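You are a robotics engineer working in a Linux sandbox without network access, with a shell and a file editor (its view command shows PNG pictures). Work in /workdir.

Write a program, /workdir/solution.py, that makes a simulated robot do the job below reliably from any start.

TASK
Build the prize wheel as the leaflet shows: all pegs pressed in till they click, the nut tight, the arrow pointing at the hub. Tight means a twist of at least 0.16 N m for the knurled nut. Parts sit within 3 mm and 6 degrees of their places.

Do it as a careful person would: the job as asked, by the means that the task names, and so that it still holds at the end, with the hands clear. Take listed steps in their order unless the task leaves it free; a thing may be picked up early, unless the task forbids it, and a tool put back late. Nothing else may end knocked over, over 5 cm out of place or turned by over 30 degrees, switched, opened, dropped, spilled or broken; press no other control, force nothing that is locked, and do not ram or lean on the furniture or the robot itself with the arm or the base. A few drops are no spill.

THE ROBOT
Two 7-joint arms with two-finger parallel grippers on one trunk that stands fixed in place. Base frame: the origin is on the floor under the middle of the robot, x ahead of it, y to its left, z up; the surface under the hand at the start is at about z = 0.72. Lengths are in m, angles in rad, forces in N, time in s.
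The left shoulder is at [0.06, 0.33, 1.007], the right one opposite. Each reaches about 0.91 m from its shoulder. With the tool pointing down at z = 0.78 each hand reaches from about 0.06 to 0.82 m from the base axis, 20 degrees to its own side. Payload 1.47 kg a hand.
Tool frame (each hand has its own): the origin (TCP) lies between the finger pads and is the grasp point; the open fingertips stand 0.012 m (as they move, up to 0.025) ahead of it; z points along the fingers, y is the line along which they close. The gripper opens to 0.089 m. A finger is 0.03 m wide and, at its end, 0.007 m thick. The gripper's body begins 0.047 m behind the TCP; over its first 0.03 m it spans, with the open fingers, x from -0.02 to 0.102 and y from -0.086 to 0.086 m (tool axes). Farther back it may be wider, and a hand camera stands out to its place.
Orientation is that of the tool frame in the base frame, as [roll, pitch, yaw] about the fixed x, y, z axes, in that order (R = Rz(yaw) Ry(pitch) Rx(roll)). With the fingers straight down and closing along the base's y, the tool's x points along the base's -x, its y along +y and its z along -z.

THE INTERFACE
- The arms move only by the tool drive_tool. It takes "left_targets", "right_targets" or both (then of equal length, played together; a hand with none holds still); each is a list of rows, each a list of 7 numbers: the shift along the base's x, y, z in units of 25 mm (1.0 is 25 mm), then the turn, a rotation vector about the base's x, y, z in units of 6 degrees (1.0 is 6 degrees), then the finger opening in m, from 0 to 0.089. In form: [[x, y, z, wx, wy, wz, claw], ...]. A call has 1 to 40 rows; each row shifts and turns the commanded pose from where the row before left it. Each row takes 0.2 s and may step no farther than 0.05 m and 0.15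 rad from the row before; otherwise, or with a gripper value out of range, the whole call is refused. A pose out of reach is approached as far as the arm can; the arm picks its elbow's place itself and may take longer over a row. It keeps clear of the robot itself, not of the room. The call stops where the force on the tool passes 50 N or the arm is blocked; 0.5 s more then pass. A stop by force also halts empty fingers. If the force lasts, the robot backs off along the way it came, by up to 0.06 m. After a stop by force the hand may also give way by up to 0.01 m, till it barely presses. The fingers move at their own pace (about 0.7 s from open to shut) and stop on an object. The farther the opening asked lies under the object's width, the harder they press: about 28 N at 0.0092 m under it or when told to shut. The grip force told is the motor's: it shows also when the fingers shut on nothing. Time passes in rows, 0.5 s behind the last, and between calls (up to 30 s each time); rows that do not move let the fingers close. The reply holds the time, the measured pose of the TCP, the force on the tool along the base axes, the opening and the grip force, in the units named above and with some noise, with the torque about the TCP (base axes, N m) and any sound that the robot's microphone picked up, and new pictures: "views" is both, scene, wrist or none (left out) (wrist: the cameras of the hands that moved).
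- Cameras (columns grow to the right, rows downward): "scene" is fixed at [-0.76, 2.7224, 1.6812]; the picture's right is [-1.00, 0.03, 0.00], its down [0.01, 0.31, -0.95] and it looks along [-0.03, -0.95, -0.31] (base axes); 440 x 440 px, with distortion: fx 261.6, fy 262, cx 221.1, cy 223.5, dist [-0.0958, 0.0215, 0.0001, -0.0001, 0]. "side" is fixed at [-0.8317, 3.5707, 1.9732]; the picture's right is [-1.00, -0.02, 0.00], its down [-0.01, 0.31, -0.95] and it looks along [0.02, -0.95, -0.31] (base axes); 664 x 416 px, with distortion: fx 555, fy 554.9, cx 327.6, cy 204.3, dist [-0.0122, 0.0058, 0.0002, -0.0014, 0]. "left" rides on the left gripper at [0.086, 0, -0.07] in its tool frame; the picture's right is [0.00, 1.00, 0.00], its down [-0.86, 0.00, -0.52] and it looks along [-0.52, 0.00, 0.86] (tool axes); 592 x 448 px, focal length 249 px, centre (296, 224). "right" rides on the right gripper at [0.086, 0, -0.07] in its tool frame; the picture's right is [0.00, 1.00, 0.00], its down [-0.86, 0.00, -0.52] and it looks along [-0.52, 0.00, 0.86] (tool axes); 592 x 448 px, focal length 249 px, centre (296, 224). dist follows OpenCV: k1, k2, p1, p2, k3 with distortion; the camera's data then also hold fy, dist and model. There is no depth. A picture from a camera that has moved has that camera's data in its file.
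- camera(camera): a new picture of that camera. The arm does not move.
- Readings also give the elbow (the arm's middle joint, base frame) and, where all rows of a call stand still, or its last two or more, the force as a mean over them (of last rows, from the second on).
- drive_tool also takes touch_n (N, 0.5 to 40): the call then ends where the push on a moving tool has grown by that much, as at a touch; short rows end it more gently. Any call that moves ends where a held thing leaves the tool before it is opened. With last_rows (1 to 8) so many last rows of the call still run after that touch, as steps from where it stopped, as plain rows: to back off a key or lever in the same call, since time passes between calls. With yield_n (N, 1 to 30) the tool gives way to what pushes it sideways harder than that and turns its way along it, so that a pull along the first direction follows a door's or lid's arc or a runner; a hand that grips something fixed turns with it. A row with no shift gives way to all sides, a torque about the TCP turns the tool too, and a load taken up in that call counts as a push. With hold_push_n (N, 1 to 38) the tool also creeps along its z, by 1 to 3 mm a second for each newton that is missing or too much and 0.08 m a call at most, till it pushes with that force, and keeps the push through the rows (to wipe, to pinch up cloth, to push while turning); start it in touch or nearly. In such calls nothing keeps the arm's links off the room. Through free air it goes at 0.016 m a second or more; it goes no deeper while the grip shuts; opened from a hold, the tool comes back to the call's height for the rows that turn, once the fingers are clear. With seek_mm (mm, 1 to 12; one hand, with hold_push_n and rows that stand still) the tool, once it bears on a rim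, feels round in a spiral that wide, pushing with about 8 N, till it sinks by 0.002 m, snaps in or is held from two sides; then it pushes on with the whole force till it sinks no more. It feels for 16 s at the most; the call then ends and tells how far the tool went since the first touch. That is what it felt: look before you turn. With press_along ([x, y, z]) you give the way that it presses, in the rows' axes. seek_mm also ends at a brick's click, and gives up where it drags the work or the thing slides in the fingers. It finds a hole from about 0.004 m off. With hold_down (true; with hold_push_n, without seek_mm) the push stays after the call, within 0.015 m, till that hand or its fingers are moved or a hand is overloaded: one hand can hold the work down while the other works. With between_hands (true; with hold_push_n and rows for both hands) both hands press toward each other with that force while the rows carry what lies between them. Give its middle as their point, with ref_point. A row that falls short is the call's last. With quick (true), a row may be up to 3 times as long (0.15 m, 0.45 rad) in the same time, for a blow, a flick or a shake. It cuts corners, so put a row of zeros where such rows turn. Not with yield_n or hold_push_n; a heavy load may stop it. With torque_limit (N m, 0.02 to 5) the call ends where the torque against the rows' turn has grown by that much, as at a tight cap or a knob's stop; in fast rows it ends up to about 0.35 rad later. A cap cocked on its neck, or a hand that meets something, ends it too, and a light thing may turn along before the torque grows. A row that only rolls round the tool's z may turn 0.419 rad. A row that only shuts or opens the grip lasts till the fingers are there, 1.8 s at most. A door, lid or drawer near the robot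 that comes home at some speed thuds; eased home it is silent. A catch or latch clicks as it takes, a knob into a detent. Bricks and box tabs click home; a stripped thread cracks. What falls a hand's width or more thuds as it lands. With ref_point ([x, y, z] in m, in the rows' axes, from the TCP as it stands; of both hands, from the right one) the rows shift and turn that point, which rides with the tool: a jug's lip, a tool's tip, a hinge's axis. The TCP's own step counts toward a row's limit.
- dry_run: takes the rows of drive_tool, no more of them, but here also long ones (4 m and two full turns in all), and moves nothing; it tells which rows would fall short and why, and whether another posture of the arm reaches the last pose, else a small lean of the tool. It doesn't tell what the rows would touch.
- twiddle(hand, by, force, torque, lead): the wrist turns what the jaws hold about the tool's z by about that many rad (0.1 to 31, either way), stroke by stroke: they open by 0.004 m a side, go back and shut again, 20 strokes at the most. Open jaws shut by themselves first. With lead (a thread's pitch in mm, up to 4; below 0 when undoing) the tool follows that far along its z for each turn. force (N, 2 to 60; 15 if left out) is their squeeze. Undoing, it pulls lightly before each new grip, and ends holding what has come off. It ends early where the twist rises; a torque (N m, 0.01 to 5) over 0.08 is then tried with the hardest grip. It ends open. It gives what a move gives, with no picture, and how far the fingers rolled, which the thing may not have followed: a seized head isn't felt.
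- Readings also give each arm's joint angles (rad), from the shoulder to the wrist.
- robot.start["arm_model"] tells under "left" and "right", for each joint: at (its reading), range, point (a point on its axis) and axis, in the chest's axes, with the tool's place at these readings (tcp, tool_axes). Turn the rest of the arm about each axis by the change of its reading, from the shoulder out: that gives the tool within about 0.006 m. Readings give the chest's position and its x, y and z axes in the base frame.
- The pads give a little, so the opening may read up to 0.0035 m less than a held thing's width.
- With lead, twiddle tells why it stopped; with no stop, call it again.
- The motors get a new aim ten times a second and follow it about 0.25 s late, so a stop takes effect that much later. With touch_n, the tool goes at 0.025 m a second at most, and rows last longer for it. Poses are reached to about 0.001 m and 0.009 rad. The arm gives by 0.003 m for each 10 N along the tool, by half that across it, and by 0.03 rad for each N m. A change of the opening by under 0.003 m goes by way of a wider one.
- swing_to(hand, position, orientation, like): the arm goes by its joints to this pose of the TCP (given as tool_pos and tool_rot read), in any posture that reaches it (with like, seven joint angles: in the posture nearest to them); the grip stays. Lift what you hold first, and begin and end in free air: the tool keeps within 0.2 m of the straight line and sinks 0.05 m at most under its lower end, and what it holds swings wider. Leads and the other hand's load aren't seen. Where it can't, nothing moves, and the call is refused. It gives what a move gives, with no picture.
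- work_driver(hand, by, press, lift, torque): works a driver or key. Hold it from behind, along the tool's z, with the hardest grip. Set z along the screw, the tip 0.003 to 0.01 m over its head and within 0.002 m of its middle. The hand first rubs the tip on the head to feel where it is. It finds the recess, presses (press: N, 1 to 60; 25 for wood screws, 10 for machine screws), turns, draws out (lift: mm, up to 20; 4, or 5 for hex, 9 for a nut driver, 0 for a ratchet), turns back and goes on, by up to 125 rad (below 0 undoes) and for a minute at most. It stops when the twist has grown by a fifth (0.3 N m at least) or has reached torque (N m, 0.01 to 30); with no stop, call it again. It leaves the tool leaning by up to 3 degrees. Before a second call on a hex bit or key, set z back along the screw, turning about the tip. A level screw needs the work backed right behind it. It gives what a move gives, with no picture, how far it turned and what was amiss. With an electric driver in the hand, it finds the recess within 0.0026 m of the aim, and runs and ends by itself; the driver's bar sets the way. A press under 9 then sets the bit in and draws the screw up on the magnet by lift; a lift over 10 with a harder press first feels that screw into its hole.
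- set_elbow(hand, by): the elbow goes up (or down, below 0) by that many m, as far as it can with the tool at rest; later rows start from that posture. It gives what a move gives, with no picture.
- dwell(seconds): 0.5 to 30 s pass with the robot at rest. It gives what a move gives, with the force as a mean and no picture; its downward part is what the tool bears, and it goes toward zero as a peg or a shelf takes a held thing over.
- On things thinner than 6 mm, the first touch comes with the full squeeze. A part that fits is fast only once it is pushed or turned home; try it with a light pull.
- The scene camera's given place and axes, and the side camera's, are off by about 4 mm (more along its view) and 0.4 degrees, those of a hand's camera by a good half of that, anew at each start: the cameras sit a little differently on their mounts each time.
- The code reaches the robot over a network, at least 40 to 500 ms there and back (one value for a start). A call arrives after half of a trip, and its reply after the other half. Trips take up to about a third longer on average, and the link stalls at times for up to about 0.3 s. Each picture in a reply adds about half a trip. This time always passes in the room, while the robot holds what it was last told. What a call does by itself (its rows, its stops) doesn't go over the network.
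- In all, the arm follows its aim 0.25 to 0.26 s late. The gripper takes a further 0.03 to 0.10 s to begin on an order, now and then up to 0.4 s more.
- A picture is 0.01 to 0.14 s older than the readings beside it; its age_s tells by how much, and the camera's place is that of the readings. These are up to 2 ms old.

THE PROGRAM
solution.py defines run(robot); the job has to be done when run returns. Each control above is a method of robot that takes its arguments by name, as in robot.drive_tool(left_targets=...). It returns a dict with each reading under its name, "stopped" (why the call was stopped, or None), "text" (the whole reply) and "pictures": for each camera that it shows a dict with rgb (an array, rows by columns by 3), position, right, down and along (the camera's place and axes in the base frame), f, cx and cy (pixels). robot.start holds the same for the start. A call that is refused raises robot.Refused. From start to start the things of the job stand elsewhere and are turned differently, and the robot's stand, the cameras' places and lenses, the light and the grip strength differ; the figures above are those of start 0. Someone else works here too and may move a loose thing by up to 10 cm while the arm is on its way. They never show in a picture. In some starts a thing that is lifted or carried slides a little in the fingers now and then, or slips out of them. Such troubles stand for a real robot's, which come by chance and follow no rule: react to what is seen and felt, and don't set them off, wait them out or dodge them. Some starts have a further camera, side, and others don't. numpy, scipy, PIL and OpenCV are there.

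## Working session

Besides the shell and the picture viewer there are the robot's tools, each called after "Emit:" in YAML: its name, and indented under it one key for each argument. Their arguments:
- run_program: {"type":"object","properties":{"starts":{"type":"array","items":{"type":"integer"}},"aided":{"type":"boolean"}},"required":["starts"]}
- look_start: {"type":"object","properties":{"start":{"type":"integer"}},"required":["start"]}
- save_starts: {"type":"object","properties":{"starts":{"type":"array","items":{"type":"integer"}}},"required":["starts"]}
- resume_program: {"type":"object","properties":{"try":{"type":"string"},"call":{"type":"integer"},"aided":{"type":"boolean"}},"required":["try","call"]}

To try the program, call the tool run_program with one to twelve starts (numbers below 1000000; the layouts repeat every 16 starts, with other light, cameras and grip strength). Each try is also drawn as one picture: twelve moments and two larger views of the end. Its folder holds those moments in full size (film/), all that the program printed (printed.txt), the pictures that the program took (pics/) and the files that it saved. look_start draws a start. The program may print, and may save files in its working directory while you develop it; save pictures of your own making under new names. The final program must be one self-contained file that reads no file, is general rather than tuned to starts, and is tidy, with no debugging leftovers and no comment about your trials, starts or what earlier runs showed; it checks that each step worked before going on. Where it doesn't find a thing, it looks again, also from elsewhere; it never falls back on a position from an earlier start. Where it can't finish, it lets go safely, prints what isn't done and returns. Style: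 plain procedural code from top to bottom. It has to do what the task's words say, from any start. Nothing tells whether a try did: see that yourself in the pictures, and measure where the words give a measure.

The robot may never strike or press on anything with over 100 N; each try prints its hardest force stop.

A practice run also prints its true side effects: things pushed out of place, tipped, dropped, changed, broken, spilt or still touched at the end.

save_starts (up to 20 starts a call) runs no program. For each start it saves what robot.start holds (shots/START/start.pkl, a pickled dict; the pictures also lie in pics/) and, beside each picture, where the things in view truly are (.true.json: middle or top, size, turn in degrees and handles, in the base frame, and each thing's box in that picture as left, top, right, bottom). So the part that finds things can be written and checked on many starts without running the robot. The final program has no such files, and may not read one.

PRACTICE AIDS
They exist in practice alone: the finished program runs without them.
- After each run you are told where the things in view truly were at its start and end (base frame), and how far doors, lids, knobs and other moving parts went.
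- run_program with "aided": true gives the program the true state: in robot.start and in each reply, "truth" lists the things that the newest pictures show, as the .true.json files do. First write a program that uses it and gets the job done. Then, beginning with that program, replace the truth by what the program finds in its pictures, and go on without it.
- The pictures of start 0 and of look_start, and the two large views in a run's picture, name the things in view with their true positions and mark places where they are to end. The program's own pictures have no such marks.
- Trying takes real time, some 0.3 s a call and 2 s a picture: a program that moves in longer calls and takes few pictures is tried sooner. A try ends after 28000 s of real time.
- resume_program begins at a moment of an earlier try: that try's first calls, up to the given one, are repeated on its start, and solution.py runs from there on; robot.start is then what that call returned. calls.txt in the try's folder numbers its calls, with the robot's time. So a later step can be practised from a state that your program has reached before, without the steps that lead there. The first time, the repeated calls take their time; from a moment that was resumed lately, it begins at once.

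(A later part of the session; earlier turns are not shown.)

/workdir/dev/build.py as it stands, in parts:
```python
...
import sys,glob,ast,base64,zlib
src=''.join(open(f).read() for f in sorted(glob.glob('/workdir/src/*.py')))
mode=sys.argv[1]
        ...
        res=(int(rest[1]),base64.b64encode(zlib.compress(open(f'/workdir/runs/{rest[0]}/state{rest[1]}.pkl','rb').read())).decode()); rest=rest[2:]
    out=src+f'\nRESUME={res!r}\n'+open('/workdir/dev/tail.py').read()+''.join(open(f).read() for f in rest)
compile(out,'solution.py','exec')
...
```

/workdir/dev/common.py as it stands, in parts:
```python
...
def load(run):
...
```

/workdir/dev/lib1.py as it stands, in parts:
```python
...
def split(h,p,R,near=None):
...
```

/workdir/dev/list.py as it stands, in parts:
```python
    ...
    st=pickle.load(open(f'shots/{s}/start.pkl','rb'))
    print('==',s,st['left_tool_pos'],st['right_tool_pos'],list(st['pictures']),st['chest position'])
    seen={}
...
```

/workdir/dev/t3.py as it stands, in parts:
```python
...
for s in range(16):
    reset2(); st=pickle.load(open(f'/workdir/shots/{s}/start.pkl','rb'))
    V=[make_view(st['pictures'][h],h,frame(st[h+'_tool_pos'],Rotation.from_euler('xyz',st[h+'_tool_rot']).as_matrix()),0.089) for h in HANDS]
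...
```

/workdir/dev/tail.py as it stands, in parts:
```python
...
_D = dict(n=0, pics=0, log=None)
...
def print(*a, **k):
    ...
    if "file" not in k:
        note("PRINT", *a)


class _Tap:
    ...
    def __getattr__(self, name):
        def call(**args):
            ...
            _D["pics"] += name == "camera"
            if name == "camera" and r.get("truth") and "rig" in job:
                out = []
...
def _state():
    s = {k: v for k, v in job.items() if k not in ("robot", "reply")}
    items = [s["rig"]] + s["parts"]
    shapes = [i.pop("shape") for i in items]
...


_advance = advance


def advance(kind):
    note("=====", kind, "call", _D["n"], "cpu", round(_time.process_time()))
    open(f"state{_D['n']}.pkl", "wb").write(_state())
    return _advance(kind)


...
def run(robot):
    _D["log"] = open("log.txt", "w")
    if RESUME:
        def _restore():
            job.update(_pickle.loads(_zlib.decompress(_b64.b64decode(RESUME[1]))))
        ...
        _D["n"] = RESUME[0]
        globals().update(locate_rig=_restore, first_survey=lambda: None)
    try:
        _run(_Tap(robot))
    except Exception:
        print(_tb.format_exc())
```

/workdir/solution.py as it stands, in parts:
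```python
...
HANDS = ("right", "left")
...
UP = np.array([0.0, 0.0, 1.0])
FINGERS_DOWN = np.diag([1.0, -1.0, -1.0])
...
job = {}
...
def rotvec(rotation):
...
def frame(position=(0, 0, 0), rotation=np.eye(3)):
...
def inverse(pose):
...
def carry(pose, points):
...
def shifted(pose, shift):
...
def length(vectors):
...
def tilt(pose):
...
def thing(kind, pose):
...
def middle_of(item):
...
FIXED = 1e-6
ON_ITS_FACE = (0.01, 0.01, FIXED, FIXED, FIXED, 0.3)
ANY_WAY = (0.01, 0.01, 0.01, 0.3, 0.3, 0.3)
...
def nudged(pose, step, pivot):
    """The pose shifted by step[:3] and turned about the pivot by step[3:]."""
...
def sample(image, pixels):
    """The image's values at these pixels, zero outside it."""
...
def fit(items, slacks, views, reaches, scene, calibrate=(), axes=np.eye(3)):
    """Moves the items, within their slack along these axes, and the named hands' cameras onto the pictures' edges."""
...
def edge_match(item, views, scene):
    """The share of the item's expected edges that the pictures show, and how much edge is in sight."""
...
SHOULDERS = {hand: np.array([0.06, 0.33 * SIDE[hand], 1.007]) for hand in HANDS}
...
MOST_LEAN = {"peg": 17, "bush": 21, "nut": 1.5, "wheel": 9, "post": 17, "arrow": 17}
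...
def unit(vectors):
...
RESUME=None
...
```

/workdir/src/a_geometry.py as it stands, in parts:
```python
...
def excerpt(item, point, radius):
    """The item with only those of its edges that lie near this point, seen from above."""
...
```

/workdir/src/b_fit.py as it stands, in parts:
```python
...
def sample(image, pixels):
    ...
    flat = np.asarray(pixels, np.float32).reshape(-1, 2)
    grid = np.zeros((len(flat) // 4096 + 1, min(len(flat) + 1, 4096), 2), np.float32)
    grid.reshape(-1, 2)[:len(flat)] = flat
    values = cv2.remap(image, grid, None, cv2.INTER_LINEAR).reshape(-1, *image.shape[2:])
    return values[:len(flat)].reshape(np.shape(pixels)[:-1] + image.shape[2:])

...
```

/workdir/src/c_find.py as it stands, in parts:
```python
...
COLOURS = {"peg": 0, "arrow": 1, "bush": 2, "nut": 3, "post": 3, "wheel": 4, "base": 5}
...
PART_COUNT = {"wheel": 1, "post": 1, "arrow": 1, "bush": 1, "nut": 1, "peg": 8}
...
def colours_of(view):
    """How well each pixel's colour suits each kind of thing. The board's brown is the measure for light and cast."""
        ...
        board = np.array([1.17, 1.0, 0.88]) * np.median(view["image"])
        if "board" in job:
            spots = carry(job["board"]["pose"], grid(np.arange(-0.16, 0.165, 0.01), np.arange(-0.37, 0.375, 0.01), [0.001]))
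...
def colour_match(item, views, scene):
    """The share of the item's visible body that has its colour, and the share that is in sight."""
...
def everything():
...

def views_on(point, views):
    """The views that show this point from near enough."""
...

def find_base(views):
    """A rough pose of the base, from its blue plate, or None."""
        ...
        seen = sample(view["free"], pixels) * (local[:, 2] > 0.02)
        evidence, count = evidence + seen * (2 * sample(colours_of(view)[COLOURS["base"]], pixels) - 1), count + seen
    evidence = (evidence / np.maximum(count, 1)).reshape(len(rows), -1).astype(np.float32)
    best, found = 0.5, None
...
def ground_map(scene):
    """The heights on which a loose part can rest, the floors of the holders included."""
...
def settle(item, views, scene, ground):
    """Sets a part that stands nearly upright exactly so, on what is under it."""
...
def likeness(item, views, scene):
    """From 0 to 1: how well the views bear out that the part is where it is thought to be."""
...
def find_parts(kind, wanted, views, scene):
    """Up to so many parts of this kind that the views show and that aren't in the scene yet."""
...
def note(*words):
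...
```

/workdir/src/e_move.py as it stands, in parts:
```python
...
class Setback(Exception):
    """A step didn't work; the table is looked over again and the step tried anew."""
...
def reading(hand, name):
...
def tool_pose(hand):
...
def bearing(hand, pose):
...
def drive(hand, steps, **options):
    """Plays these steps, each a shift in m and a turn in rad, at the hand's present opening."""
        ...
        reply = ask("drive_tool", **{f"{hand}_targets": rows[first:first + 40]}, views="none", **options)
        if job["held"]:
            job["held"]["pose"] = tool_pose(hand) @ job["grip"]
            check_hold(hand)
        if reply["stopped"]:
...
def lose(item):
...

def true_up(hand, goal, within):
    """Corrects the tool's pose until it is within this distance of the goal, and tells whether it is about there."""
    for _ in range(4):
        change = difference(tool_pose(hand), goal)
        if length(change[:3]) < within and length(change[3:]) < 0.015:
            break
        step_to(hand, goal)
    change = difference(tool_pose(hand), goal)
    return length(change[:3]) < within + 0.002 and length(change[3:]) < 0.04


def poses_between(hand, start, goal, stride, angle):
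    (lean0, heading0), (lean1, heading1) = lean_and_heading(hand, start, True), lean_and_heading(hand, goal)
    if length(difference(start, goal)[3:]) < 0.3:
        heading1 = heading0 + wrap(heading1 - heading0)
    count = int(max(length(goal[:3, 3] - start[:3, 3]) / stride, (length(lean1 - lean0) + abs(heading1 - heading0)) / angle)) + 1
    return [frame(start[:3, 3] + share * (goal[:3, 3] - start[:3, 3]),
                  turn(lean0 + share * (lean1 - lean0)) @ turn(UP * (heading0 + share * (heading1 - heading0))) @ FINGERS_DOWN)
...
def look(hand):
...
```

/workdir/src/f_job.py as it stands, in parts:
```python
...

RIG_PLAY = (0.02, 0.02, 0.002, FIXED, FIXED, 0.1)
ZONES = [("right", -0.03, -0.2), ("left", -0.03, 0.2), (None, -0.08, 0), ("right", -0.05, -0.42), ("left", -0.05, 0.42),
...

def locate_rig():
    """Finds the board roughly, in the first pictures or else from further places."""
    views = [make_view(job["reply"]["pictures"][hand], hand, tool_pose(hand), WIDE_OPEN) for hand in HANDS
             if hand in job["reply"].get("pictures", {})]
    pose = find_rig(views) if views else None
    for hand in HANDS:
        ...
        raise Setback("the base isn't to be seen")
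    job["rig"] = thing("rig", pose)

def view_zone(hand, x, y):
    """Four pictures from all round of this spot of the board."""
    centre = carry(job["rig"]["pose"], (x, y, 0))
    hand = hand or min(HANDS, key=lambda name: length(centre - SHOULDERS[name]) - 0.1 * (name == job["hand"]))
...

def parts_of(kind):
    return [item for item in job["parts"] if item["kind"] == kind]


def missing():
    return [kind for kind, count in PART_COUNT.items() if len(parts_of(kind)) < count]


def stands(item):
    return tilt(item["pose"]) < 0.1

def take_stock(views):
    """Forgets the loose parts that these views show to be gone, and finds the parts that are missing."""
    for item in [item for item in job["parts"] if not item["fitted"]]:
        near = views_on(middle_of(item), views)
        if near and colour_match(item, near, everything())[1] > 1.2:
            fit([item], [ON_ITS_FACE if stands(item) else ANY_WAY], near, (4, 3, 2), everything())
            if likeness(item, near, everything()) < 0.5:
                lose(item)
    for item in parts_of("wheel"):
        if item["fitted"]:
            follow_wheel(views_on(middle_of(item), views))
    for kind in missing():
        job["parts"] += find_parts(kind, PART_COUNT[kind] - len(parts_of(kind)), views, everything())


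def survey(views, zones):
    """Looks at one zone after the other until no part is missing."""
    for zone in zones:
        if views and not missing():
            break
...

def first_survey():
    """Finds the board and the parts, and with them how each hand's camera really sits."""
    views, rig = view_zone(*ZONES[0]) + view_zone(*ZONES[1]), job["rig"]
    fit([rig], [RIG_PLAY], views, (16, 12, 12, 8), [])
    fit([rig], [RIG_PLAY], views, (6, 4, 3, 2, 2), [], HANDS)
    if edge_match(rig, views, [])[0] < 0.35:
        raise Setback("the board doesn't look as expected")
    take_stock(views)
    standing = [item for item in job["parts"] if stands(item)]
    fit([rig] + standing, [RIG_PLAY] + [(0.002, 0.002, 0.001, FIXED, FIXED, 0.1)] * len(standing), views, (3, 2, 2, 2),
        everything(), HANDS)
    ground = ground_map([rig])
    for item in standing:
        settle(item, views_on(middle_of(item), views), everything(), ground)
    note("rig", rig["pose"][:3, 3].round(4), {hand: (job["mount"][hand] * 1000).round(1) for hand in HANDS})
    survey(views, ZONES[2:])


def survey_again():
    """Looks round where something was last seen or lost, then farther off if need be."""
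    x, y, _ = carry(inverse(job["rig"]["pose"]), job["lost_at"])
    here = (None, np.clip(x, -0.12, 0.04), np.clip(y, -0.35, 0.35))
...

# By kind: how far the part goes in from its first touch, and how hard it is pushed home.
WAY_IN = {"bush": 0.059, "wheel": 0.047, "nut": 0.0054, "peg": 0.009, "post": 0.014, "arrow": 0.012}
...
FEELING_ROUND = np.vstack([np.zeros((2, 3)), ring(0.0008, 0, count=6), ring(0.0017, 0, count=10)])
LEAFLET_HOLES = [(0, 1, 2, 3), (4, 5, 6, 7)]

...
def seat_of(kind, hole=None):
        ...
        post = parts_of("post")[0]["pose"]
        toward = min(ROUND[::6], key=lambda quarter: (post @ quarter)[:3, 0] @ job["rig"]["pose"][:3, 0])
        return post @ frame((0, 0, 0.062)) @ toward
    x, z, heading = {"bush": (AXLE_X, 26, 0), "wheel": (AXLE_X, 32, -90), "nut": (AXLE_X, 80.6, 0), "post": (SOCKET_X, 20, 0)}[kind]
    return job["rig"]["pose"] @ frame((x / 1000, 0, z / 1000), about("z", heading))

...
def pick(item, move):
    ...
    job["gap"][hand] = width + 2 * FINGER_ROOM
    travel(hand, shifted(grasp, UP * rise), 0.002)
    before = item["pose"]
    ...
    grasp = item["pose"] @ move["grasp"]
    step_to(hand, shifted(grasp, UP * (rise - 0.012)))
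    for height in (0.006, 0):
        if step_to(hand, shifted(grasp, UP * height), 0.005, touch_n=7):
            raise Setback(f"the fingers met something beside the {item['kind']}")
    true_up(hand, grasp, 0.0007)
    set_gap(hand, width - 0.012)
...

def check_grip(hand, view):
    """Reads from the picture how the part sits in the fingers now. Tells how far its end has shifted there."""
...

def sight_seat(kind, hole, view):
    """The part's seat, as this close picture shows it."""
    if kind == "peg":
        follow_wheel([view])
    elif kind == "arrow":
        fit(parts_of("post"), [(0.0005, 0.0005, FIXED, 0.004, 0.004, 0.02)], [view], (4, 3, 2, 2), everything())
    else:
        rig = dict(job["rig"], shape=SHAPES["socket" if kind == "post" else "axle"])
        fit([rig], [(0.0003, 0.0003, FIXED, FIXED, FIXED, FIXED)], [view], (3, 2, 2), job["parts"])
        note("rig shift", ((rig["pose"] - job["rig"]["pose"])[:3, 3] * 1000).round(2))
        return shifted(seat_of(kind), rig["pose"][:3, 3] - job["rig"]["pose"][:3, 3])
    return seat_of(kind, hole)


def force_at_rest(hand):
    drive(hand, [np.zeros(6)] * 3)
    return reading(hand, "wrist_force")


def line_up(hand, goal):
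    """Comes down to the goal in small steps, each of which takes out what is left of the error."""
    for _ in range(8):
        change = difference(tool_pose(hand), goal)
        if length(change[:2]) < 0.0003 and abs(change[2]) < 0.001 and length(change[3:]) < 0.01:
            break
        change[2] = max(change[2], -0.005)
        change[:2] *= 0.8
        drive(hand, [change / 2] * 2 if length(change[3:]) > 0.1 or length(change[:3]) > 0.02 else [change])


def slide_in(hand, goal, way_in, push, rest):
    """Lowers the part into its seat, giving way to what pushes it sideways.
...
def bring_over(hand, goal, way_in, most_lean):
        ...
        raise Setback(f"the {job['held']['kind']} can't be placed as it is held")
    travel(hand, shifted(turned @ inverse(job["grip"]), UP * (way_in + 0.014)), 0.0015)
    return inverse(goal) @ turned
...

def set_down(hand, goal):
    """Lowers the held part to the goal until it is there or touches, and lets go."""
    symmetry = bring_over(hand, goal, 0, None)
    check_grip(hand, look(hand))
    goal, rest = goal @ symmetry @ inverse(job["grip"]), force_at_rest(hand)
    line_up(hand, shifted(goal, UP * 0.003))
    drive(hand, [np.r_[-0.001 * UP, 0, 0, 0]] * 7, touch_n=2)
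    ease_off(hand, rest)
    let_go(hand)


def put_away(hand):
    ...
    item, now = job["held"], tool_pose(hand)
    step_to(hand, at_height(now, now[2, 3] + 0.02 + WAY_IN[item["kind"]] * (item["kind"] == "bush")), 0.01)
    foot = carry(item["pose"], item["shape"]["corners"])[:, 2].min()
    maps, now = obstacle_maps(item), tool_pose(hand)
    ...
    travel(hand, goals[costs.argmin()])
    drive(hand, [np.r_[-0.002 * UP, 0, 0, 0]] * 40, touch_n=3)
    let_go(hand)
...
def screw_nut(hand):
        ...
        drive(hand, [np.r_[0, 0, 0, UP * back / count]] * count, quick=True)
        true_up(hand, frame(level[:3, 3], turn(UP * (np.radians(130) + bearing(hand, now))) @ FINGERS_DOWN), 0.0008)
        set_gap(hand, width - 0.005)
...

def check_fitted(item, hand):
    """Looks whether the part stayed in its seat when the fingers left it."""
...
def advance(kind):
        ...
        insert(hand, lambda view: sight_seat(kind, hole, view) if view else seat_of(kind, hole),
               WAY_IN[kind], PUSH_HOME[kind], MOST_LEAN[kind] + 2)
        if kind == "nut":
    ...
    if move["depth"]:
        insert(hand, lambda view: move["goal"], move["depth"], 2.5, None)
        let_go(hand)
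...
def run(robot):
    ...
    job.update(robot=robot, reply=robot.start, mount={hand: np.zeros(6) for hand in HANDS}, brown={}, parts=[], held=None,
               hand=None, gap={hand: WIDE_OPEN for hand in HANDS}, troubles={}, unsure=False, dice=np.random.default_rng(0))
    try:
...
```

```bash
cd /workdir && cat > /tmp/ed.py <<'EOF'
def edit(p,*pairs):
    p='/workdir/src/'+p if '/' not in p else p
    s=open(p).read()
    for a,b in pairs:
        assert a in s,(p,a)
        s=s.replace(a,b)
    open(p,'w').write(s)
def redef(p,name,text):
    """replace top-level def"""
    import ast
    p='/workdir/src/'+p; s=open(p).read(); L=s.split('\n')
    n=next(n for n in ast.parse(s).body if getattr(n,'name','')==name)
    a=min([n.lineno]+[d.lineno for d in n.decorator_list])-1
    if text: L[a:n.end_lineno]=text.strip('\n').split('\n')
    else: del L[a:n.end_lineno+2]
    open(p,'w').write('\n'.join(L))
EOF
cp /tmp/ed.py dev/ed.py; cd dev && python - <<'EOF'
from ed import *
edit('c_find.py',('''        evidence, count = evidence + seen * (2 * sample(colours_of(view)[COLOURS["base"]], pixels) - 1), count + seen
''','''        colour = np.max([colours_of(view)[COLOURS[kind]] for kind in ["base"] + ["wheel"] * bool(fitted("wheel"))], 0)
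        evidence, count = evidence + seen * (2 * sample(colour, pixels) - 1), count + seen
'''),('''def views_on(point''','''def parts_of(kind):
    return [item for item in job["parts"] if item["kind"] == kind]


def fitted(*kinds):
    return [item for item in job["parts"] if item["fitted"] and item["kind"] in kinds]


def views_on(point'''))
edit('e_move.py',('''        if job["held"]:
            job["held"]["pose"] = tool_pose(hand) @ job["grip"]
            check_hold''','''        job["clicked"] |= any(word in reply["text"] for word in ("snap", "click"))
        if job["held"]:
            job["held"]["pose"] = tool_pose(hand) @ job["grip"]
            check_hold'''))
redef('e_move.py','true_up','''
def true_up(hand, goal, within):
    """Corrects the tool's pose until it is within this distance of the goal, and tells whether it is about there."""
    for share in (1, 0.7, 0.5):
        change = difference(tool_pose(hand), goal)
        if length(change[:3]) < within and length(change[3:]) < 0.015:
            break
        step_to(hand, nudged(tool_pose(hand), share * change, tool_pose(hand)[:3, 3]))
    change = difference(tool_pose(hand), goal)
    return length(change[:3]) < within + 0.002 and length(change[3:]) < 0.04


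def lower(hand, distance, stride, touch=2.5):
    """Goes down by this distance, or up if it is below zero, and tells whether the hand met something on the way."""
    count = int(abs(distance) / stride) + 1
    return drive(hand, [np.r_[-UP * distance / count, 0, 0, 0]] * count, touch_n=touch)
''')
f='f_job.py'
edit(f,('RIG_PLAY = (0.02, 0.02, 0.002, FIXED, FIXED, 0.1)','ROUGHLY_KNOWN = (0.02, 0.02, FIXED, FIXED, FIXED, 0.1)\nCLOSELY_KNOWN = (0.002, 0.002, FIXED, FIXED, FIXED, 0.02)'),
 ('def locate_rig():\n    """Finds the board roughly,','def locate_board():\n    """Finds the base and the board under it roughly,'),('find_rig','find_base'),
 ('job["rig"] = thing("rig", pose)','job.update(board=thing("board", pose), base=thing("base", pose))'),
 ('carry(job["rig"]["pose"], (x, y, 0))','carry(job["board"]["pose"], (x, y, 0))'),
 ('inverse(job["rig"]["pose"]), job["lost_at"]','inverse(job["board"]["pose"]), job["lost_at"]'),
 ('post @ quarter)[:3, 0] @ job["rig"]','post @ quarter)[:3, 0] @ job["base"]'),
 ('return job["rig"]["pose"] @ frame((x','return job["base"]["pose"] @ frame((x'),('    locate_rig()','    locate_board()'))
redef(f,'parts_of','')
redef(f,'take_stock','''
def take_stock(views):
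    """Follows the base, forgets the loose parts that these views show to be gone, and finds the parts that are missing."""
    if not follow_base(views):
        pose = find_base(views)
        if pose is not None:
            place_base(pose)
            follow_base(views, ROUGHLY_KNOWN, (16, 12, 8, 5, 3, 2))
    for item in [item for item in job["parts"] if not item["fitted"]]:
        near = views_on(middle_of(item), views)
        if near and colour_match(item, near, everything())[1] > 1.2:
            fit([item], [ON_ITS_FACE if stands(item) else ANY_WAY], near, (4, 3, 2), everything())
            if likeness(item, near, everything()) < 0.5:
                lose(item)
    for item in fitted("wheel"):
        follow_wheel(views_on(middle_of(item), views))
    for kind in missing():
        job["parts"] += find_parts(kind, PART_COUNT[kind] - len(parts_of(kind)), views, everything())
''')
redef(f,'first_survey','''
def first_survey():
    """Finds the board, the base and the parts, and with them how each hand's camera really sits."""
    views, large = view_zone(*ZONES[0]) + view_zone(*ZONES[1]), [job["board"], job["base"]]
    fit(large, [ROUGHLY_KNOWN] * 2, views, (16, 12, 12, 8), large)
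    fit(large, [ROUGHLY_KNOWN] * 2, views, (6, 4, 3, 2, 2), large, HANDS)
    take_stock(views)
    standing = [item for item in job["parts"] if stands(item)]
    fit(large + standing, [CLOSELY_KNOWN] * 2 + [(0.002, 0.002, 0.001, FIXED, FIXED, 0.1)] * len(standing), views,
        (3, 2, 2, 2), everything(), HANDS)
    ground = ground_map(large)
    for item in standing:
        settle(item, views_on(middle_of(item), views), everything(), ground)
    note("rig", [(item["pose"][:3, 3].round(4), round(edge_match(item, views, everything())[0], 2)) for item in large],
         {hand: (job["mount"][hand] * 1000).round(1) for hand in HANDS})
    survey(views, ZONES[2:])
''')
redef(f,'follow_wheel','''
def place_base(pose):
    """Moves the base in the model, and with it all that is fitted."""
    change = pose @ inverse(job["base"]["pose"])
    for item in [job["base"]] + fitted(*PART_COUNT):
        item["pose"] = change @ item["pose"]


def follow_base(views, slack=CLOSELY_KNOWN, reaches=(8, 5, 3, 2, 2)):
    """The base stands loose: reads anew where it is, and tells whether it is still about where it was."""
    base, others = dict(job["base"]), [job["board"]] + job["parts"]
    fit([base], [slack], views, reaches, others)
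    score, amount = edge_match(base, views, others)
    note("base", round(score, 2), round(amount), base["pose"][:3, 3].round(4), np.degrees(rotvec(base["pose"][:3, :3])[2]).round(1))
    if score > 0.3:
        place_base(base["pose"])
    return score > 0.3 or amount < 40


def follow_wheel(views):
    """The wheel spins freely on its axle: reads anew how it stands, and takes its pegs along."""
    wheel = parts_of("wheel")[0]
    before = wheel["pose"]
    fit([wheel], [(0.001, 0.001, FIXED, FIXED, FIXED, 0.2)], views, (10, 6, 4, 2, 2), everything())
    for item in fitted("peg"):
        item["pose"] = wheel["pose"] @ inverse(before) @ item["pose"]
    note("wheel", wheel["pose"][:3, 3].round(4), np.degrees(rotvec(wheel["pose"][:3, :3])[2]).round(1),
         round(edge_match(wheel, views, everything())[0], 2))
''')
s=open('/workdir/src/'+f).read()
i=s.index('# By kind: how far'); j=s.index('LEAFLET_HOLES =')
s=s[:i]+'''# By kind: how far the part goes in from its first touch, how hard it is pushed home, and how far short it may be let go.
FITS = {"bush": (0.059, 5, 0.035), "wheel": (0.047, 5, 0.027), "nut": (0.0054, 3, 0.0025), "peg": (0.009, 22, 0.001),
        "post": (0.014, 10, 0.002), "arrow": (0.012, 10, 0.002)}
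HOLDER_FIT = (0.006, 2, 0.003)
STIFFNESS = 2000.0
'''+s[j:]
open('/workdir/src/'+f,'w').write(s)
edit(f,('true_up(hand, grasp, 0.0007)','true_up(hand, grasp, 0.0015)'),
 ('''    for height in (0.006, 0):
        if step_to(hand, shifted(grasp, UP * height), 0.005, touch_n=7):
            raise Setback(f"the fingers met something beside the {item['kind']}")
''','''    if step_to(hand, shifted(grasp, UP * 0.001), 0.004, touch_n=4):
        raise Setback(f"the fingers met something beside the {item['kind']}")
'''),('''    step_to(hand, shifted(grasp, UP * (rise - 0.012)))
''','''    step_to(hand, shifted(grasp, UP * (rise - 0.018)))
'''),('travel(hand, shifted(grasp, UP * rise), 0.002)','travel(hand, shifted(grasp, UP * rise), 0.004)'),
 ('(way_in + 0.014)), 0.0015)','(way_in + 0.014)), 0.003)'))
redef(f,'sight_seat','''
def sight_seat(kind, hole, view):
    """The part's seat as this close picture shows it, last by the edges right round it."""
    if not follow_base([view]):
        raise Setback("the base has been moved")
    owner = job["base"]
    if kind == "peg":
        owner = parts_of("wheel")[0]
        follow_wheel([view])
    if kind == "arrow":
        owner = parts_of("post")[0]
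        fit([owner], [(0.0004, 0.0004, FIXED, 0.02, 0.02, 0.03)], [view], (5, 4, 3, 2, 2), everything())
    seat = seat_of(kind, hole)
    near = excerpt(owner, seat[:3, 3], 0.025)
    if kind != "arrow":
        fit([near], [(0.0004, 0.0004, FIXED, FIXED, FIXED, FIXED)], [view], (3, 2, 2), [item for item in job["parts"] if item is not owner])
    note("seat", seat[:3, 3].round(4), ((near["pose"] - owner["pose"])[:3, 3] * 1000).round(2), round(tilt(seat), 1))
    return shifted(seat, near["pose"][:3, 3] - owner["pose"][:3, 3])
''')
redef(f,'force_at_rest','')
redef(f,'line_up','''
def line_up(hand, goal):
    """Comes down to the goal in steps that average out the arm's scatter, and gives the force at rest there."""
    for steps_left, share in ((2, 1), (1, 0.5), (1, 0.35)):
        change = difference(tool_pose(hand), goal)
        change *= np.r_[share, share, 1 / steps_left, np.full(3, share * (length(change[3:]) > 0.008))]
        count = int(length(change[3:]) / 0.1 + length(change[:3]) / 0.02) + 1
        drive(hand, [change / count] * count + [np.zeros(6)] * 2 * (share < 0.5))
    return reading(hand, "wrist_force")
''')
redef(f,'slide_in','''
def height_over(hand, goal):
    return tool_pose(hand)[2, 3] - goal[2, 3]


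def find_mouth(hand, goal, way_in, rest, with_seek):
    """Lowers the part onto its seat, several times if it bears on the rim. Tells whether it has gone in."""
    for peck in range(3):
        lower(hand, height_over(hand, goal) - way_in + 0.006, 0.001)
        change = difference(tool_pose(hand), goal)
        note("peck", peck, "depth", round((way_in + change[2]) * 1000, 1), (change[:2] * 1000).round(1), (reading(hand, "wrist_force") - rest).round(1))
        if way_in + change[2] > 0.0022:
            return True
        if with_seek:
            drive(hand, [np.zeros(6)] * 3, hold_push_n=6, seek_mm=3, press_along=[0, 0, -1])
            change = difference(tool_pose(hand), goal)
            note("seek depth", round((way_in + change[2]) * 1000, 1), (change[:2] * 1000).round(1), (reading(hand, "wrist_force") - rest).round(1))
            return way_in + change[2] > 0.0022
        drive(hand, [np.r_[0.005 * UP, 0, 0, 0], np.zeros(6), np.r_[0.6 * change[:2], 0, 0, 0, 0]])
    return False


def press_home(hand, goal, push, rest):
    """Pushes the part down in small steps until it clicks or bears this force, giving way to the side.

    Under load the arm strays away from its shoulder, so each loaded step leads a little toward it.
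    """
    inward = unit((SHOULDERS[hand] - goal[:3, 3])[:2])
    for _ in range(30):
        change, force = difference(tool_pose(hand), goal), reading(hand, "wrist_force") - rest
        note("slide", round(-change[2] * 1000, 1), (change[:2] * 1000).round(1), np.degrees(change[3:]).round(1), force.round(1))
        if job["clicked"] or change[2] > 0.004 or force[2] > push:
            break
        aside = 0.00015 * np.sign(force[:2]) * (np.abs(force[:2]) - 0.7).clip(0, 5) + 0.0003 * inward * (force[2] > 2)
        drive(hand, [np.r_[aside + 0.15 * change[:2], -0.002, 0, 0, 0]])
''')
redef(f,'insert','''
def insert(hand, find_seat, way_in, push, slack, most_lean):
    """Puts the held part into the seat that find_seat(view) gives."""
    item, seat = job["held"], find_seat(None)
    symmetry = bring_over(hand, seat, way_in, most_lean)
    for attempt in range(5):
        for _ in range(3):
            view = look(hand)
            shift, seat = check_grip(hand, view), find_seat(view)
            if shift < 0.004:
                break
            symmetry = bring_over(hand, seat, way_in, most_lean and most_lean + 12)
        goal = seat @ symmetry @ inverse(job["grip"])
        rest, job["clicked"] = line_up(hand, shifted(goal, UP * (way_in + 0.0025))), False
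        if find_mouth(hand, goal, way_in, rest, attempt % 2 == SEEK_FIRST):
            if way_in > 0.02:
                lower(hand, height_over(hand, goal) + 0.001, 0.002)
            if way_in < 0.02 or height_over(hand, goal) > slack:
                press_home(hand, goal, push, rest)
        home = job["clicked"] or height_over(hand, goal) < slack
        ease_off(hand, rest)
        if home:
            item["pose"] = seat @ symmetry
            return
        lower(hand, height_over(hand, goal) - way_in - 0.014, 0.004, 12)
    raise Setback(f"the {item['kind']} won't go in")
''')
redef(f,'set_down','''
def set_down(hand, goal):
    """Lowers the held part to the goal until it touches, and lets go."""
    symmetry = bring_over(hand, goal, 0, None)
    check_grip(hand, look(hand))
    rest = line_up(hand, shifted(goal @ symmetry @ inverse(job["grip"]), UP * 0.003))
    lower(hand, 0.007, 0.001, 2)
    ease_off(hand, rest)
    let_go(hand)
''')
edit(f,('''    step_to(hand, at_height(now, now[2, 3] + 0.02 + WAY_IN[item["kind"]] * (item["kind"] == "bush")), 0.01)
''','''    step_to(hand, shifted(now, 0.02 * UP), 0.01)
'''),('drive(hand, [np.r_[-0.002 * UP, 0, 0, 0]] * 40, touch_n=3)','lower(hand, 0.075, 0.002)'),
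('''               WAY_IN[kind], PUSH_HOME[kind], MOST_LEAN[kind] + 2)''','''               *FITS[kind], MOST_LEAN[kind] + 2)'''),
('''move["depth"], 2.5, None)''','''*HOLDER_FIT, None)'''),
('troubles={}, unsure=False,','troubles={}, unsure=False, clicked=False,\n              '),
('''np.radians(130) + bearing(hand, now))) @ FINGERS_DOWN), 0.0008)''','''np.radians(130) + bearing(hand, now))) @ FINGERS_DOWN), 0.0012)'''))
redef(f,'check_fitted','''
def sits(item, views):
    """Whether these views show the part in its seat."""
    follow_base(views)
    seen = dict(item)
    others = [other for other in everything() if other is not item]
    fit([seen], [(0.0005, 0.0005, 0.003, 0.02, 0.02, 0.1)], views, (8, 5, 3, 2), others)
    score, change = likeness(seen, views, others), difference(item["pose"], seen["pose"])
    note("fitted", item["kind"], round(score, 2), (change[:3] * 1000).round(1), np.degrees(change[3:]).round(1))
    return score > 0.3 and length(change[:3]) < 0.003 and length(change[3:5]) < np.radians(5)


def check_fitted(item, hand):
    """Looks whether the part stayed in its seat when the fingers left it; in doubt, from all round."""
    item["fitted"] = True
    if not sits(item, [look(hand)]):
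        x, y, _ = carry(inverse(job["board"]["pose"]), middle_of(item))
        if not sits(item, view_zone(hand, min(x, 0.0), y)):
            lose(item)
            raise Setback(f"the {item['kind']} isn't in its seat")
''')
edit('/workdir/dev/tail.py',('''        note("PRINT", *a)
''','''        note("PRINT", *a)
        _D["setbacks"] = _D.get("setbacks", 0) + (": " in str(a[0]))
'''),('''    note("=====", kind''','''    if _D.get("setbacks", 0) > MAX_SETBACKS or job["reply"]["time_s"] > MAX_TIME:
        raise _Stop()
    note("=====", kind'''),('''_advance = advance
''','''_advance = advance
MAX_SETBACKS, MAX_TIME, SEEK_FIRST = 2, 1300, 1


class _Stop(Exception):
    pass
'''),('globals().update(locate_rig','globals().update(locate_board'),('''    except Exception:
        print(_tb.format_exc())''','''    except _Stop:
        print("debug stop")
    except Exception:
        note(_tb.format_exc())
        print(_tb.format_exc()[-400:])'''),('items = [s["rig"]] + s["parts"]','items = everything()'),('"rig" in job','"board" in job'))
EOF
cd ..; grep -n 'rig\b\|WAY_IN\|PUSH_HOME\|force_at_rest' src/*.py; python dev/build.py debug
cat > dev/lint.py <<'EOF'
import ast,builtins,sys
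src=open('/workdir/solution.py').read(); t=ast.parse(src)
defined=set(dir(builtins))
for n in ast.walk(t):
    if isinstance(n,(ast.FunctionDef,ast.ClassDef)): defined.add(n.name)
    if isinstance(n,ast.Name) and isinstance(n.ctx,ast.Store): defined.add(n.id)
    if isinstance(n,ast.arg): defined.add(n.arg)
    if isinstance(n,ast.alias): defined.add(n.asname or n.name)
    if isinstance(n,ast.ExceptHandler): defined.add(n.name)
used={n.id for n in ast.walk(t) if isinstance(n,ast.Name) and isinstance(n.ctx,ast.Load)}
print('undefined',used-defined)
top={n.name for n in t.body if isinstance(n,(ast.FunctionDef,ast.ClassDef))}|{x.id for n in t.body if isinstance(n,ast.Assign) for x in ast.walk(n) if isinstance(x,ast.Name) and isinstance(x.ctx,ast.Store)}
print('unused',top-used-{'run'})
for f in t.body:
    if isinstance(f,ast.FunctionDef):
        st={x.id for x in ast.walk(f) if isinstance(x,ast.Name) and isinstance(x.ctx,ast.Store)}|{a.arg for a in f.args.args}; ld={x.id for x in ast.walk(f) if isinstance(x,ast.Name) and isinstance(x.ctx,ast.Load)}
        if st-ld-{'_'}: print(f.name,'unused locals',st-ld-{'_'})
        if st&top: print(f.name,'shadows',st&top)
EOF
python dev/lint.py
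```

```text
src/f_job.py:102:    note("rig", [(item["pose"][:3, 3].round(4), round(edge_match(item, views, everything())[0], 2)) for item in large],
1769 lines
undefined set()
unused {'_'}
wrap shadows {'angle'}
ring shadows {'angle', 'x', 'z', 'y'}
rect shadows {'z'}
lathe shadows {'x', 'z', 'y'}
thing shadows {'kind'}
sample shadows {'grid'}
make_view shadows {'_', 'hand'}
fit shadows {'_', 'hand'}
colour_vote shadows {'kind'}
parts_of shadows {'kind'}
find_base shadows {'kind'}
ground_map shadows {'x', 'y'}
best_fit shadows {'kind'}
likely_poses shadows {'kind'}
seeds_for shadows {'kind'}
find_parts shadows {'_', 'kind'}
gripper_points shadows {'x', 'y'}
strain shadows {'_', 'hand'}
grasp_costs shadows {'hand', 'kind'}
best_turn shadows {'kind'}
resting_places shadows {'x', 'kind', 'y'}
plan_move shadows {'_', 'hand', 'kind'}
turning shadows {'hand'}
plan_placing shadows {'hand'}
pair_peg_and_hole shadows {'_', 'hand'}
reading shadows {'hand'}
tool_pose shadows {'hand'}
bearing shadows {'hand'}
lean_and_heading shadows {'hand'}
drive shadows {'hand'}
check_hold shadows {'hand'}
set_gap shadows {'hand'}
step_to shadows {'hand'}
true_up shadows {'hand'}
lower shadows {'hand'}
poses_between shadows {'angle', 'hand'}
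swing shadows {'angle', 'hand'}
straighten_arm shadows {'angle', 'hand'}
fly shadows {'angle', 'hand'}
travel shadows {'hand'}
parking_place shadows {'hand'}
park shadows {'hand'}
look shadows {'hand'}
locate_board shadows {'hand', 'y', 'x'}
view_zone shadows {'angle', 'hand', 'y', 'x'}
missing shadows {'kind'}
take_stock shadows {'kind'}
first_survey shadows {'hand'}
survey_again shadows {'_', 'x', 'y'}
seat_of shadows {'x', 'kind', 'z'}
pick shadows {'hand'}
let_go shadows {'hand'}
check_grip unused locals {'hand'}
check_grip shadows {'hand'}
sight_seat shadows {'kind'}
line_up shadows {'hand'}
height_over shadows {'hand'}
find_mouth shadows {'hand'}
press_home shadows {'_', 'hand'}
ease_off shadows {'_', 'hand'}
bring_over shadows {'hand'}
insert shadows {'_', 'hand'}
set_down shadows {'hand'}
put_away shadows {'angle', 'hand'}
screw_nut shadows {'_', 'hand'}
check_fitted shadows {'_', 'x', 'hand', 'y'}
next_step shadows {'kind'}
advance shadows {'hand', 'kind'}
build shadows {'_', 'kind'}
run shadows {'hand', 'kind'}
advance shadows {'kind'}
```

```bash
cd /workdir && sed -i 's/if isinstance(n,ast.Assign) for x in ast.walk(n) if/if isinstance(n,ast.Assign) for tg in n.targets for x in ast.walk(tg) if/' dev/lint.py && cd dev && python - <<'EOF'
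from ed import *
edit('/workdir/dev/tail.py',('''    if RESUME:
''','''    globals()["SEEK_FIRST"] = int(round(robot.start["left_tool_pos"][0] * 1e4)) % 2
    if RESUME:
'''))
edit('f_job.py',('def check_grip(hand, view)','def check_grip(view)'),('check_grip(hand, view)','check_grip(view)'),('check_grip(hand, look(hand))','check_grip(look(hand))'))
edit('b_fit.py',('grid = np.zeros((len(flat)','table = np.zeros((len(flat)'),('grid.reshape','table.reshape'),('image, grid,','image, table,'))
import pickle
print([int(round(pickle.load(open(f'/workdir/shots/{s}/start.pkl','rb'))["left_tool_pos"][0]*1e4))%2 for s in range(16)])
EOF
cd ..; python dev/build.py debug; python dev/lint.py
```

```text
[0, 0, 1, 0, 1, 0, 1, 1, 0, 0, 1, 0, 1, 1, 0, 0]
1770 lines
undefined set()
unused set()
```

Emit:
run_program:
  starts: [1,3,6,9]
  aided: true

```text
start 1: the program ran to its end; ended at 869 s after 443 calls; force stops 0; side effects: none; picture: runs/012_start1/film.png
truly, at the start (base frame, m): brass bush middle [0.756, 0.228, 0.738], turned 21.0 degrees; numbered wheel middle [0.55, 0.275, 0.748], turned -90.0 degrees; pointer post middle [0.49, -0.24, 0.769], turned -90.0 degrees; arrow pointer middle [0.671, -0.226, 0.739], turned 124.0 degrees; wheel peg middle [0.442, -0.09, 0.75], turned -76.0 degrees; wheel peg middle [0.53, -0.115, 0.75], turned -90.0 degrees; wheel peg middle [0.603, -0.094, 0.75], turned 70.0 degrees; wheel peg middle [0.685, -0.106, 0.75], turned 39.0 degrees; wheel peg middle [0.479, -0.144, 0.75], turned -90.0 degrees; wheel peg middle [0.581, -0.197, 0.75], turned 75.0 degrees; wheel peg middle [0.606, -0.159, 0.75], turned 144.0 degrees; wheel peg middle [0.64, -0.17, 0.75], turned -90.0 degrees; knurled nut middle [0.534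, -0.255, 0.739], turned -147.0 degrees; prize wheel base middle [0.588, 0.04, 0.771], turned -90.0 degrees; brown job board middle [0.61, 0.04, 0.732], turned -90.0 degrees
truly, at the end (base frame, m): brass bush middle [0.565, 0.035, 0.758], turned 48.0 degrees; numbered wheel middle [0.565, 0.035, 0.78], turned -95.0 degrees; pointer post middle [0.49, -0.24, 0.769], turned -90.0 degrees; arrow pointer middle [0.671, -0.226, 0.739], turned 124.0 degrees; wheel peg middle [0.547, 0.159, 0.75], turned -73.0 degrees; wheel peg middle [0.615, -0.023, 0.784], turned -98.0 degrees; wheel peg middle [0.559, -0.041, 0.783], turned 87.0 degrees; wheel peg middle [0.571, 0.11, 0.784], turned 36.0 degrees; wheel peg middle [0.624, 0.084, 0.784], turned -91.0 degrees; wheel peg middle [0.641, 0.029, 0.783], turned 75.0 degrees; wheel peg middle [0.517, 0.092, 0.784], turned 146.0 degrees; wheel peg middle [0.49, 0.041, 0.784], turned -102.0 degrees; knurled nut middle [0.565, 0.035, 0.805], turned -149.0 degrees; prize wheel base middle [0.588, 0.036, 0.771], turned -89.0 degrees; brown job board middle [0.61, 0.04, 0.732], turned -90.0 degrees; prize wheel leaflet middle [0.915, 0.099, 0.853], turned -91.0 degrees
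bush fitted
wheel fitted
nut fitted
peg: a peg has been moved
peg fitted
peg fitted
peg fitted
peg fitted
peg: the peg won't go in
peg fitted
peg fitted
peg fitted
peg: no way to grasp the peg
debug stop

start 3: the program ran to its end; ended at 683 s after 403 calls; force stops 0; side effects: none; picture: runs/012_start3/film.png
truly, at the start (base frame, m): brass bush middle [0.675, 0.286, 0.738], turned 89.0 degrees; numbered wheel middle [0.525, 0.275, 0.748], turned 170.0 degrees; pointer post middle [0.49, -0.24, 0.769], turned -90.0 degrees; arrow pointer middle [0.719, -0.115, 0.739], turned -16.0 degrees; wheel peg middle [0.416, -0.082, 0.738], turned 36.0 degrees; wheel peg middle [0.517, -0.084, 0.75], turned 106.0 degrees; wheel peg middle [0.572, -0.085, 0.75], turned 154.0 degrees; wheel peg middle [0.623, -0.098, 0.75], turned -179.0 degrees; wheel peg middle [0.43, -0.17, 0.738], turned -111.0 degrees; wheel peg middle [0.53, -0.17, 0.75], turned -90.0 degrees; wheel peg middle [0.555, -0.143, 0.75], turned 9.0 degrees; wheel peg middle [0.67, -0.135, 0.75], turned 65.0 degrees; knurled nut middle [0.53, -0.243, 0.739], turned -166.0 degrees; prize wheel base middle [0.588, 0.04, 0.771], turned -90.0 degrees; brown job board middle [0.61, 0.04, 0.732], turned -90.0 degrees
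truly, at the end (base frame, m): numbered wheel middle [0.563, 0.04, 0.78], turned -80.0 degrees; pointer post middle [0.49, -0.24, 0.769], turned -90.0 degrees; arrow pointer middle [0.719, -0.115, 0.739], turned -16.0 degrees; wheel peg middle [0.625, -0.003, 0.785], turned 39.0 degrees; wheel peg middle [0.517, -0.084, 0.75], turned 106.0 degrees; wheel peg middle [0.606, 0.102, 0.784], turned 146.0 degrees; wheel peg middle [0.638, 0.054, 0.784], turned -167.0 degrees; wheel peg middle [0.615, 0.161, 0.75], turned -105.0 degrees; wheel peg middle [0.489, 0.027, 0.785], turned -96.0 degrees; wheel peg middle [0.577, -0.034, 0.784], turned 15.0 degrees; wheel peg middle [0.67, -0.135, 0.75], turned 65.0 degrees; knurled nut middle [0.563, 0.04, 0.805], turned -162.0 degrees; prize wheel base middle [0.585, 0.04, 0.771], turned -90.0 degrees; brown job board middle [0.61, 0.04, 0.732], turned -90.0 degrees; brown mailer left front ear middle [0.556, 0.596, 0.521], turned to -0.0 degrees (shut 90.0, open 0.0)
truly, parts that move: brown mailer left front ear turns from 90 (shut) to 0 (open) degrees: -0 at the start, -0 to -0 on the way, -0 at the end
bush fitted
wheel fitted
nut fitted
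peg fitted
peg fitted
peg fitted
peg: a post has been moved
peg: the peg won't go in
peg fitted
peg: the peg isn't in its seat
debug stop

start 6: the program ran to its end; ended at 429 s after 311 calls; force stops 0; side effects: none; picture: runs/012_start6/film.png
truly, at the start (base frame, m): brass bush middle [0.676, 0.088, 0.738], turned 35.0 degrees; numbered wheel middle [0.55, 0.175, 0.748], turned -90.0 degrees; pointer post middle [0.49, -0.34, 0.769], turned -90.0 degrees; arrow pointer middle [0.611, -0.392, 0.739], turned -164.0 degrees; wheel peg middle [0.418, -0.229, 0.738], turned 114.0 degrees; wheel peg middle [0.555, -0.191, 0.75], turned -134.0 degrees; wheel peg middle [0.586, -0.185, 0.75], turned -5.0 degrees; wheel peg middle [0.669, -0.228, 0.75], turned 27.0 degrees; wheel peg middle [0.515, -0.285, 0.75], turned -123.0 degrees; wheel peg middle [0.542, -0.257, 0.75], turned 89.0 degrees; wheel peg middle [0.603, -0.29, 0.75], turned -2.0 degrees; wheel peg middle [0.658, -0.266, 0.75], turned 11.0 degrees; knurled nut middle [0.546, -0.337, 0.739], turned -48.0 degrees; prize wheel base middle [0.587, -0.06, 0.771], turned -90.0 degrees; brown job board middle [0.61, -0.06, 0.732], turned -90.0 degrees
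truly, at the end (base frame, m): numbered wheel middle [0.564, -0.059, 0.78], turned -93.0 degrees; pointer post middle [0.49, -0.34, 0.769], turned -90.0 degrees; arrow pointer middle [0.611, -0.391, 0.739], turned -164.0 degrees; wheel peg middle [0.418, -0.229, 0.738], turned 114.0 degrees; wheel peg middle [0.555, -0.191, 0.75], turned -134.0 degrees; wheel peg middle [0.586, -0.185, 0.75], turned -5.0 degrees; wheel peg middle [0.669, -0.228, 0.75], turned 26.0 degrees; wheel peg middle [0.515, -0.285, 0.75], turned -123.0 degrees; wheel peg middle [0.615, -0.118, 0.785], turned 72.0 degrees; wheel peg middle [0.672, 0.125, 0.739], turned -87.0 degrees; knurled nut middle [0.564, -0.06, 0.805], turned -49.0 degrees; prize wheel base middle [0.587, -0.06, 0.771], turned -90.0 degrees; brown job board middle [0.61, -0.06, 0.732], turned -90.0 degrees
truly, parts that move: brown mailer front wall turns from 90 (shut) to 0 (open) degrees: 0 at the start, 0 to 0 on the way, 0 at the end; brown mailer left outer wall turns from 90 (shut) to 0 (open) degrees: -0 at the start, -0 to -0 on the way, -0 at the end
bush fitted
wheel fitted
nut: a peg has been moved
nut fitted
peg fitted
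peg: a peg has been moved
peg: the peg isn't in its seat
debug stop

start 9: the program ran to its end; ended at 812 s after 430 calls; force stops 0; side effects: none; picture: runs/012_start9/film.png
truly, at the start (base frame, m): brass bush middle [0.712, 0.238, 0.738], turned 104.0 degrees; numbered wheel middle [0.539, 0.325, 0.748], turned 11.0 degrees; pointer post middle [0.49, -0.24, 0.769], turned -90.0 degrees; arrow pointer middle [0.717, -0.303, 0.739], turned 6.0 degrees; wheel peg middle [0.469, -0.095, 0.75], turned -94.0 degrees; wheel peg middle [0.503, -0.112, 0.75], turned 160.0 degrees; wheel peg middle [0.56, -0.108, 0.75], turned -143.0 degrees; wheel peg middle [0.625, -0.141, 0.75], turned 132.0 degrees; wheel peg middle [0.442, -0.164, 0.75], turned 77.0 degrees; wheel peg middle [0.544, -0.227, 0.75], turned -65.0 degrees; wheel peg middle [0.585, -0.17, 0.75], turned -90.0 degrees; wheel peg middle [0.632, -0.195, 0.75], turned -30.0 degrees; knurled nut middle [0.544, -0.271, 0.739], turned 82.0 degrees; prize wheel base middle [0.588, 0.04, 0.771], turned -90.0 degrees; brown job board middle [0.61, 0.04, 0.732], turned -90.0 degrees
truly, at the end (base frame, m): numbered wheel middle [0.564, 0.04, 0.78], turned -105.0 degrees; pointer post middle [0.49, -0.24, 0.769], turned -90.0 degrees; arrow pointer middle [0.717, -0.303, 0.739], turned 6.0 degrees; wheel peg middle [0.491, 0.06, 0.784], turned -97.0 degrees; wheel peg middle [0.527, 0.106, 0.785], turned 155.0 degrees; wheel peg middle [0.427, 0.005, 0.732], turned -130.0 degrees; wheel peg middle [0.637, 0.02, 0.784], turned 126.0 degrees; wheel peg middle [0.63, 0.077, 0.784], turned 69.0 degrees; wheel peg middle [0.584, 0.113, 0.784], turned -76.0 degrees; wheel peg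 middle [0.601, -0.026, 0.784], turned -103.0 degrees; wheel peg middle [0.544, -0.033, 0.784], turned -47.0 degrees; knurled nut middle [0.564, 0.04, 0.805], turned 87.0 degrees; prize wheel base middle [0.587, 0.04, 0.771], turned -90.0 degrees; brown job board middle [0.61, 0.04, 0.732], turned -90.0 degrees
truly, parts that move: brown mailer left outer wall turns from 90 (shut) to 0 (open) degrees: -0 at the start, -0 to -0 on the way, -0 at the end
bush fitted
wheel fitted
nut fitted
peg fitted
peg fitted
peg fitted
peg fitted
peg fitted
peg fitted
peg: the peg isn't in its seat
peg: the peg isn't in its seat
09, in height_map
    top = ((-offsets[roof] - spots @ normals[roof, :2].T) / normals[roof, 2]).min(1)
    return umr_minimum(a, axis, None, out, keepdims, initial, where)
ValueError: zero-size array to reduction operation minimum which has no identity
```

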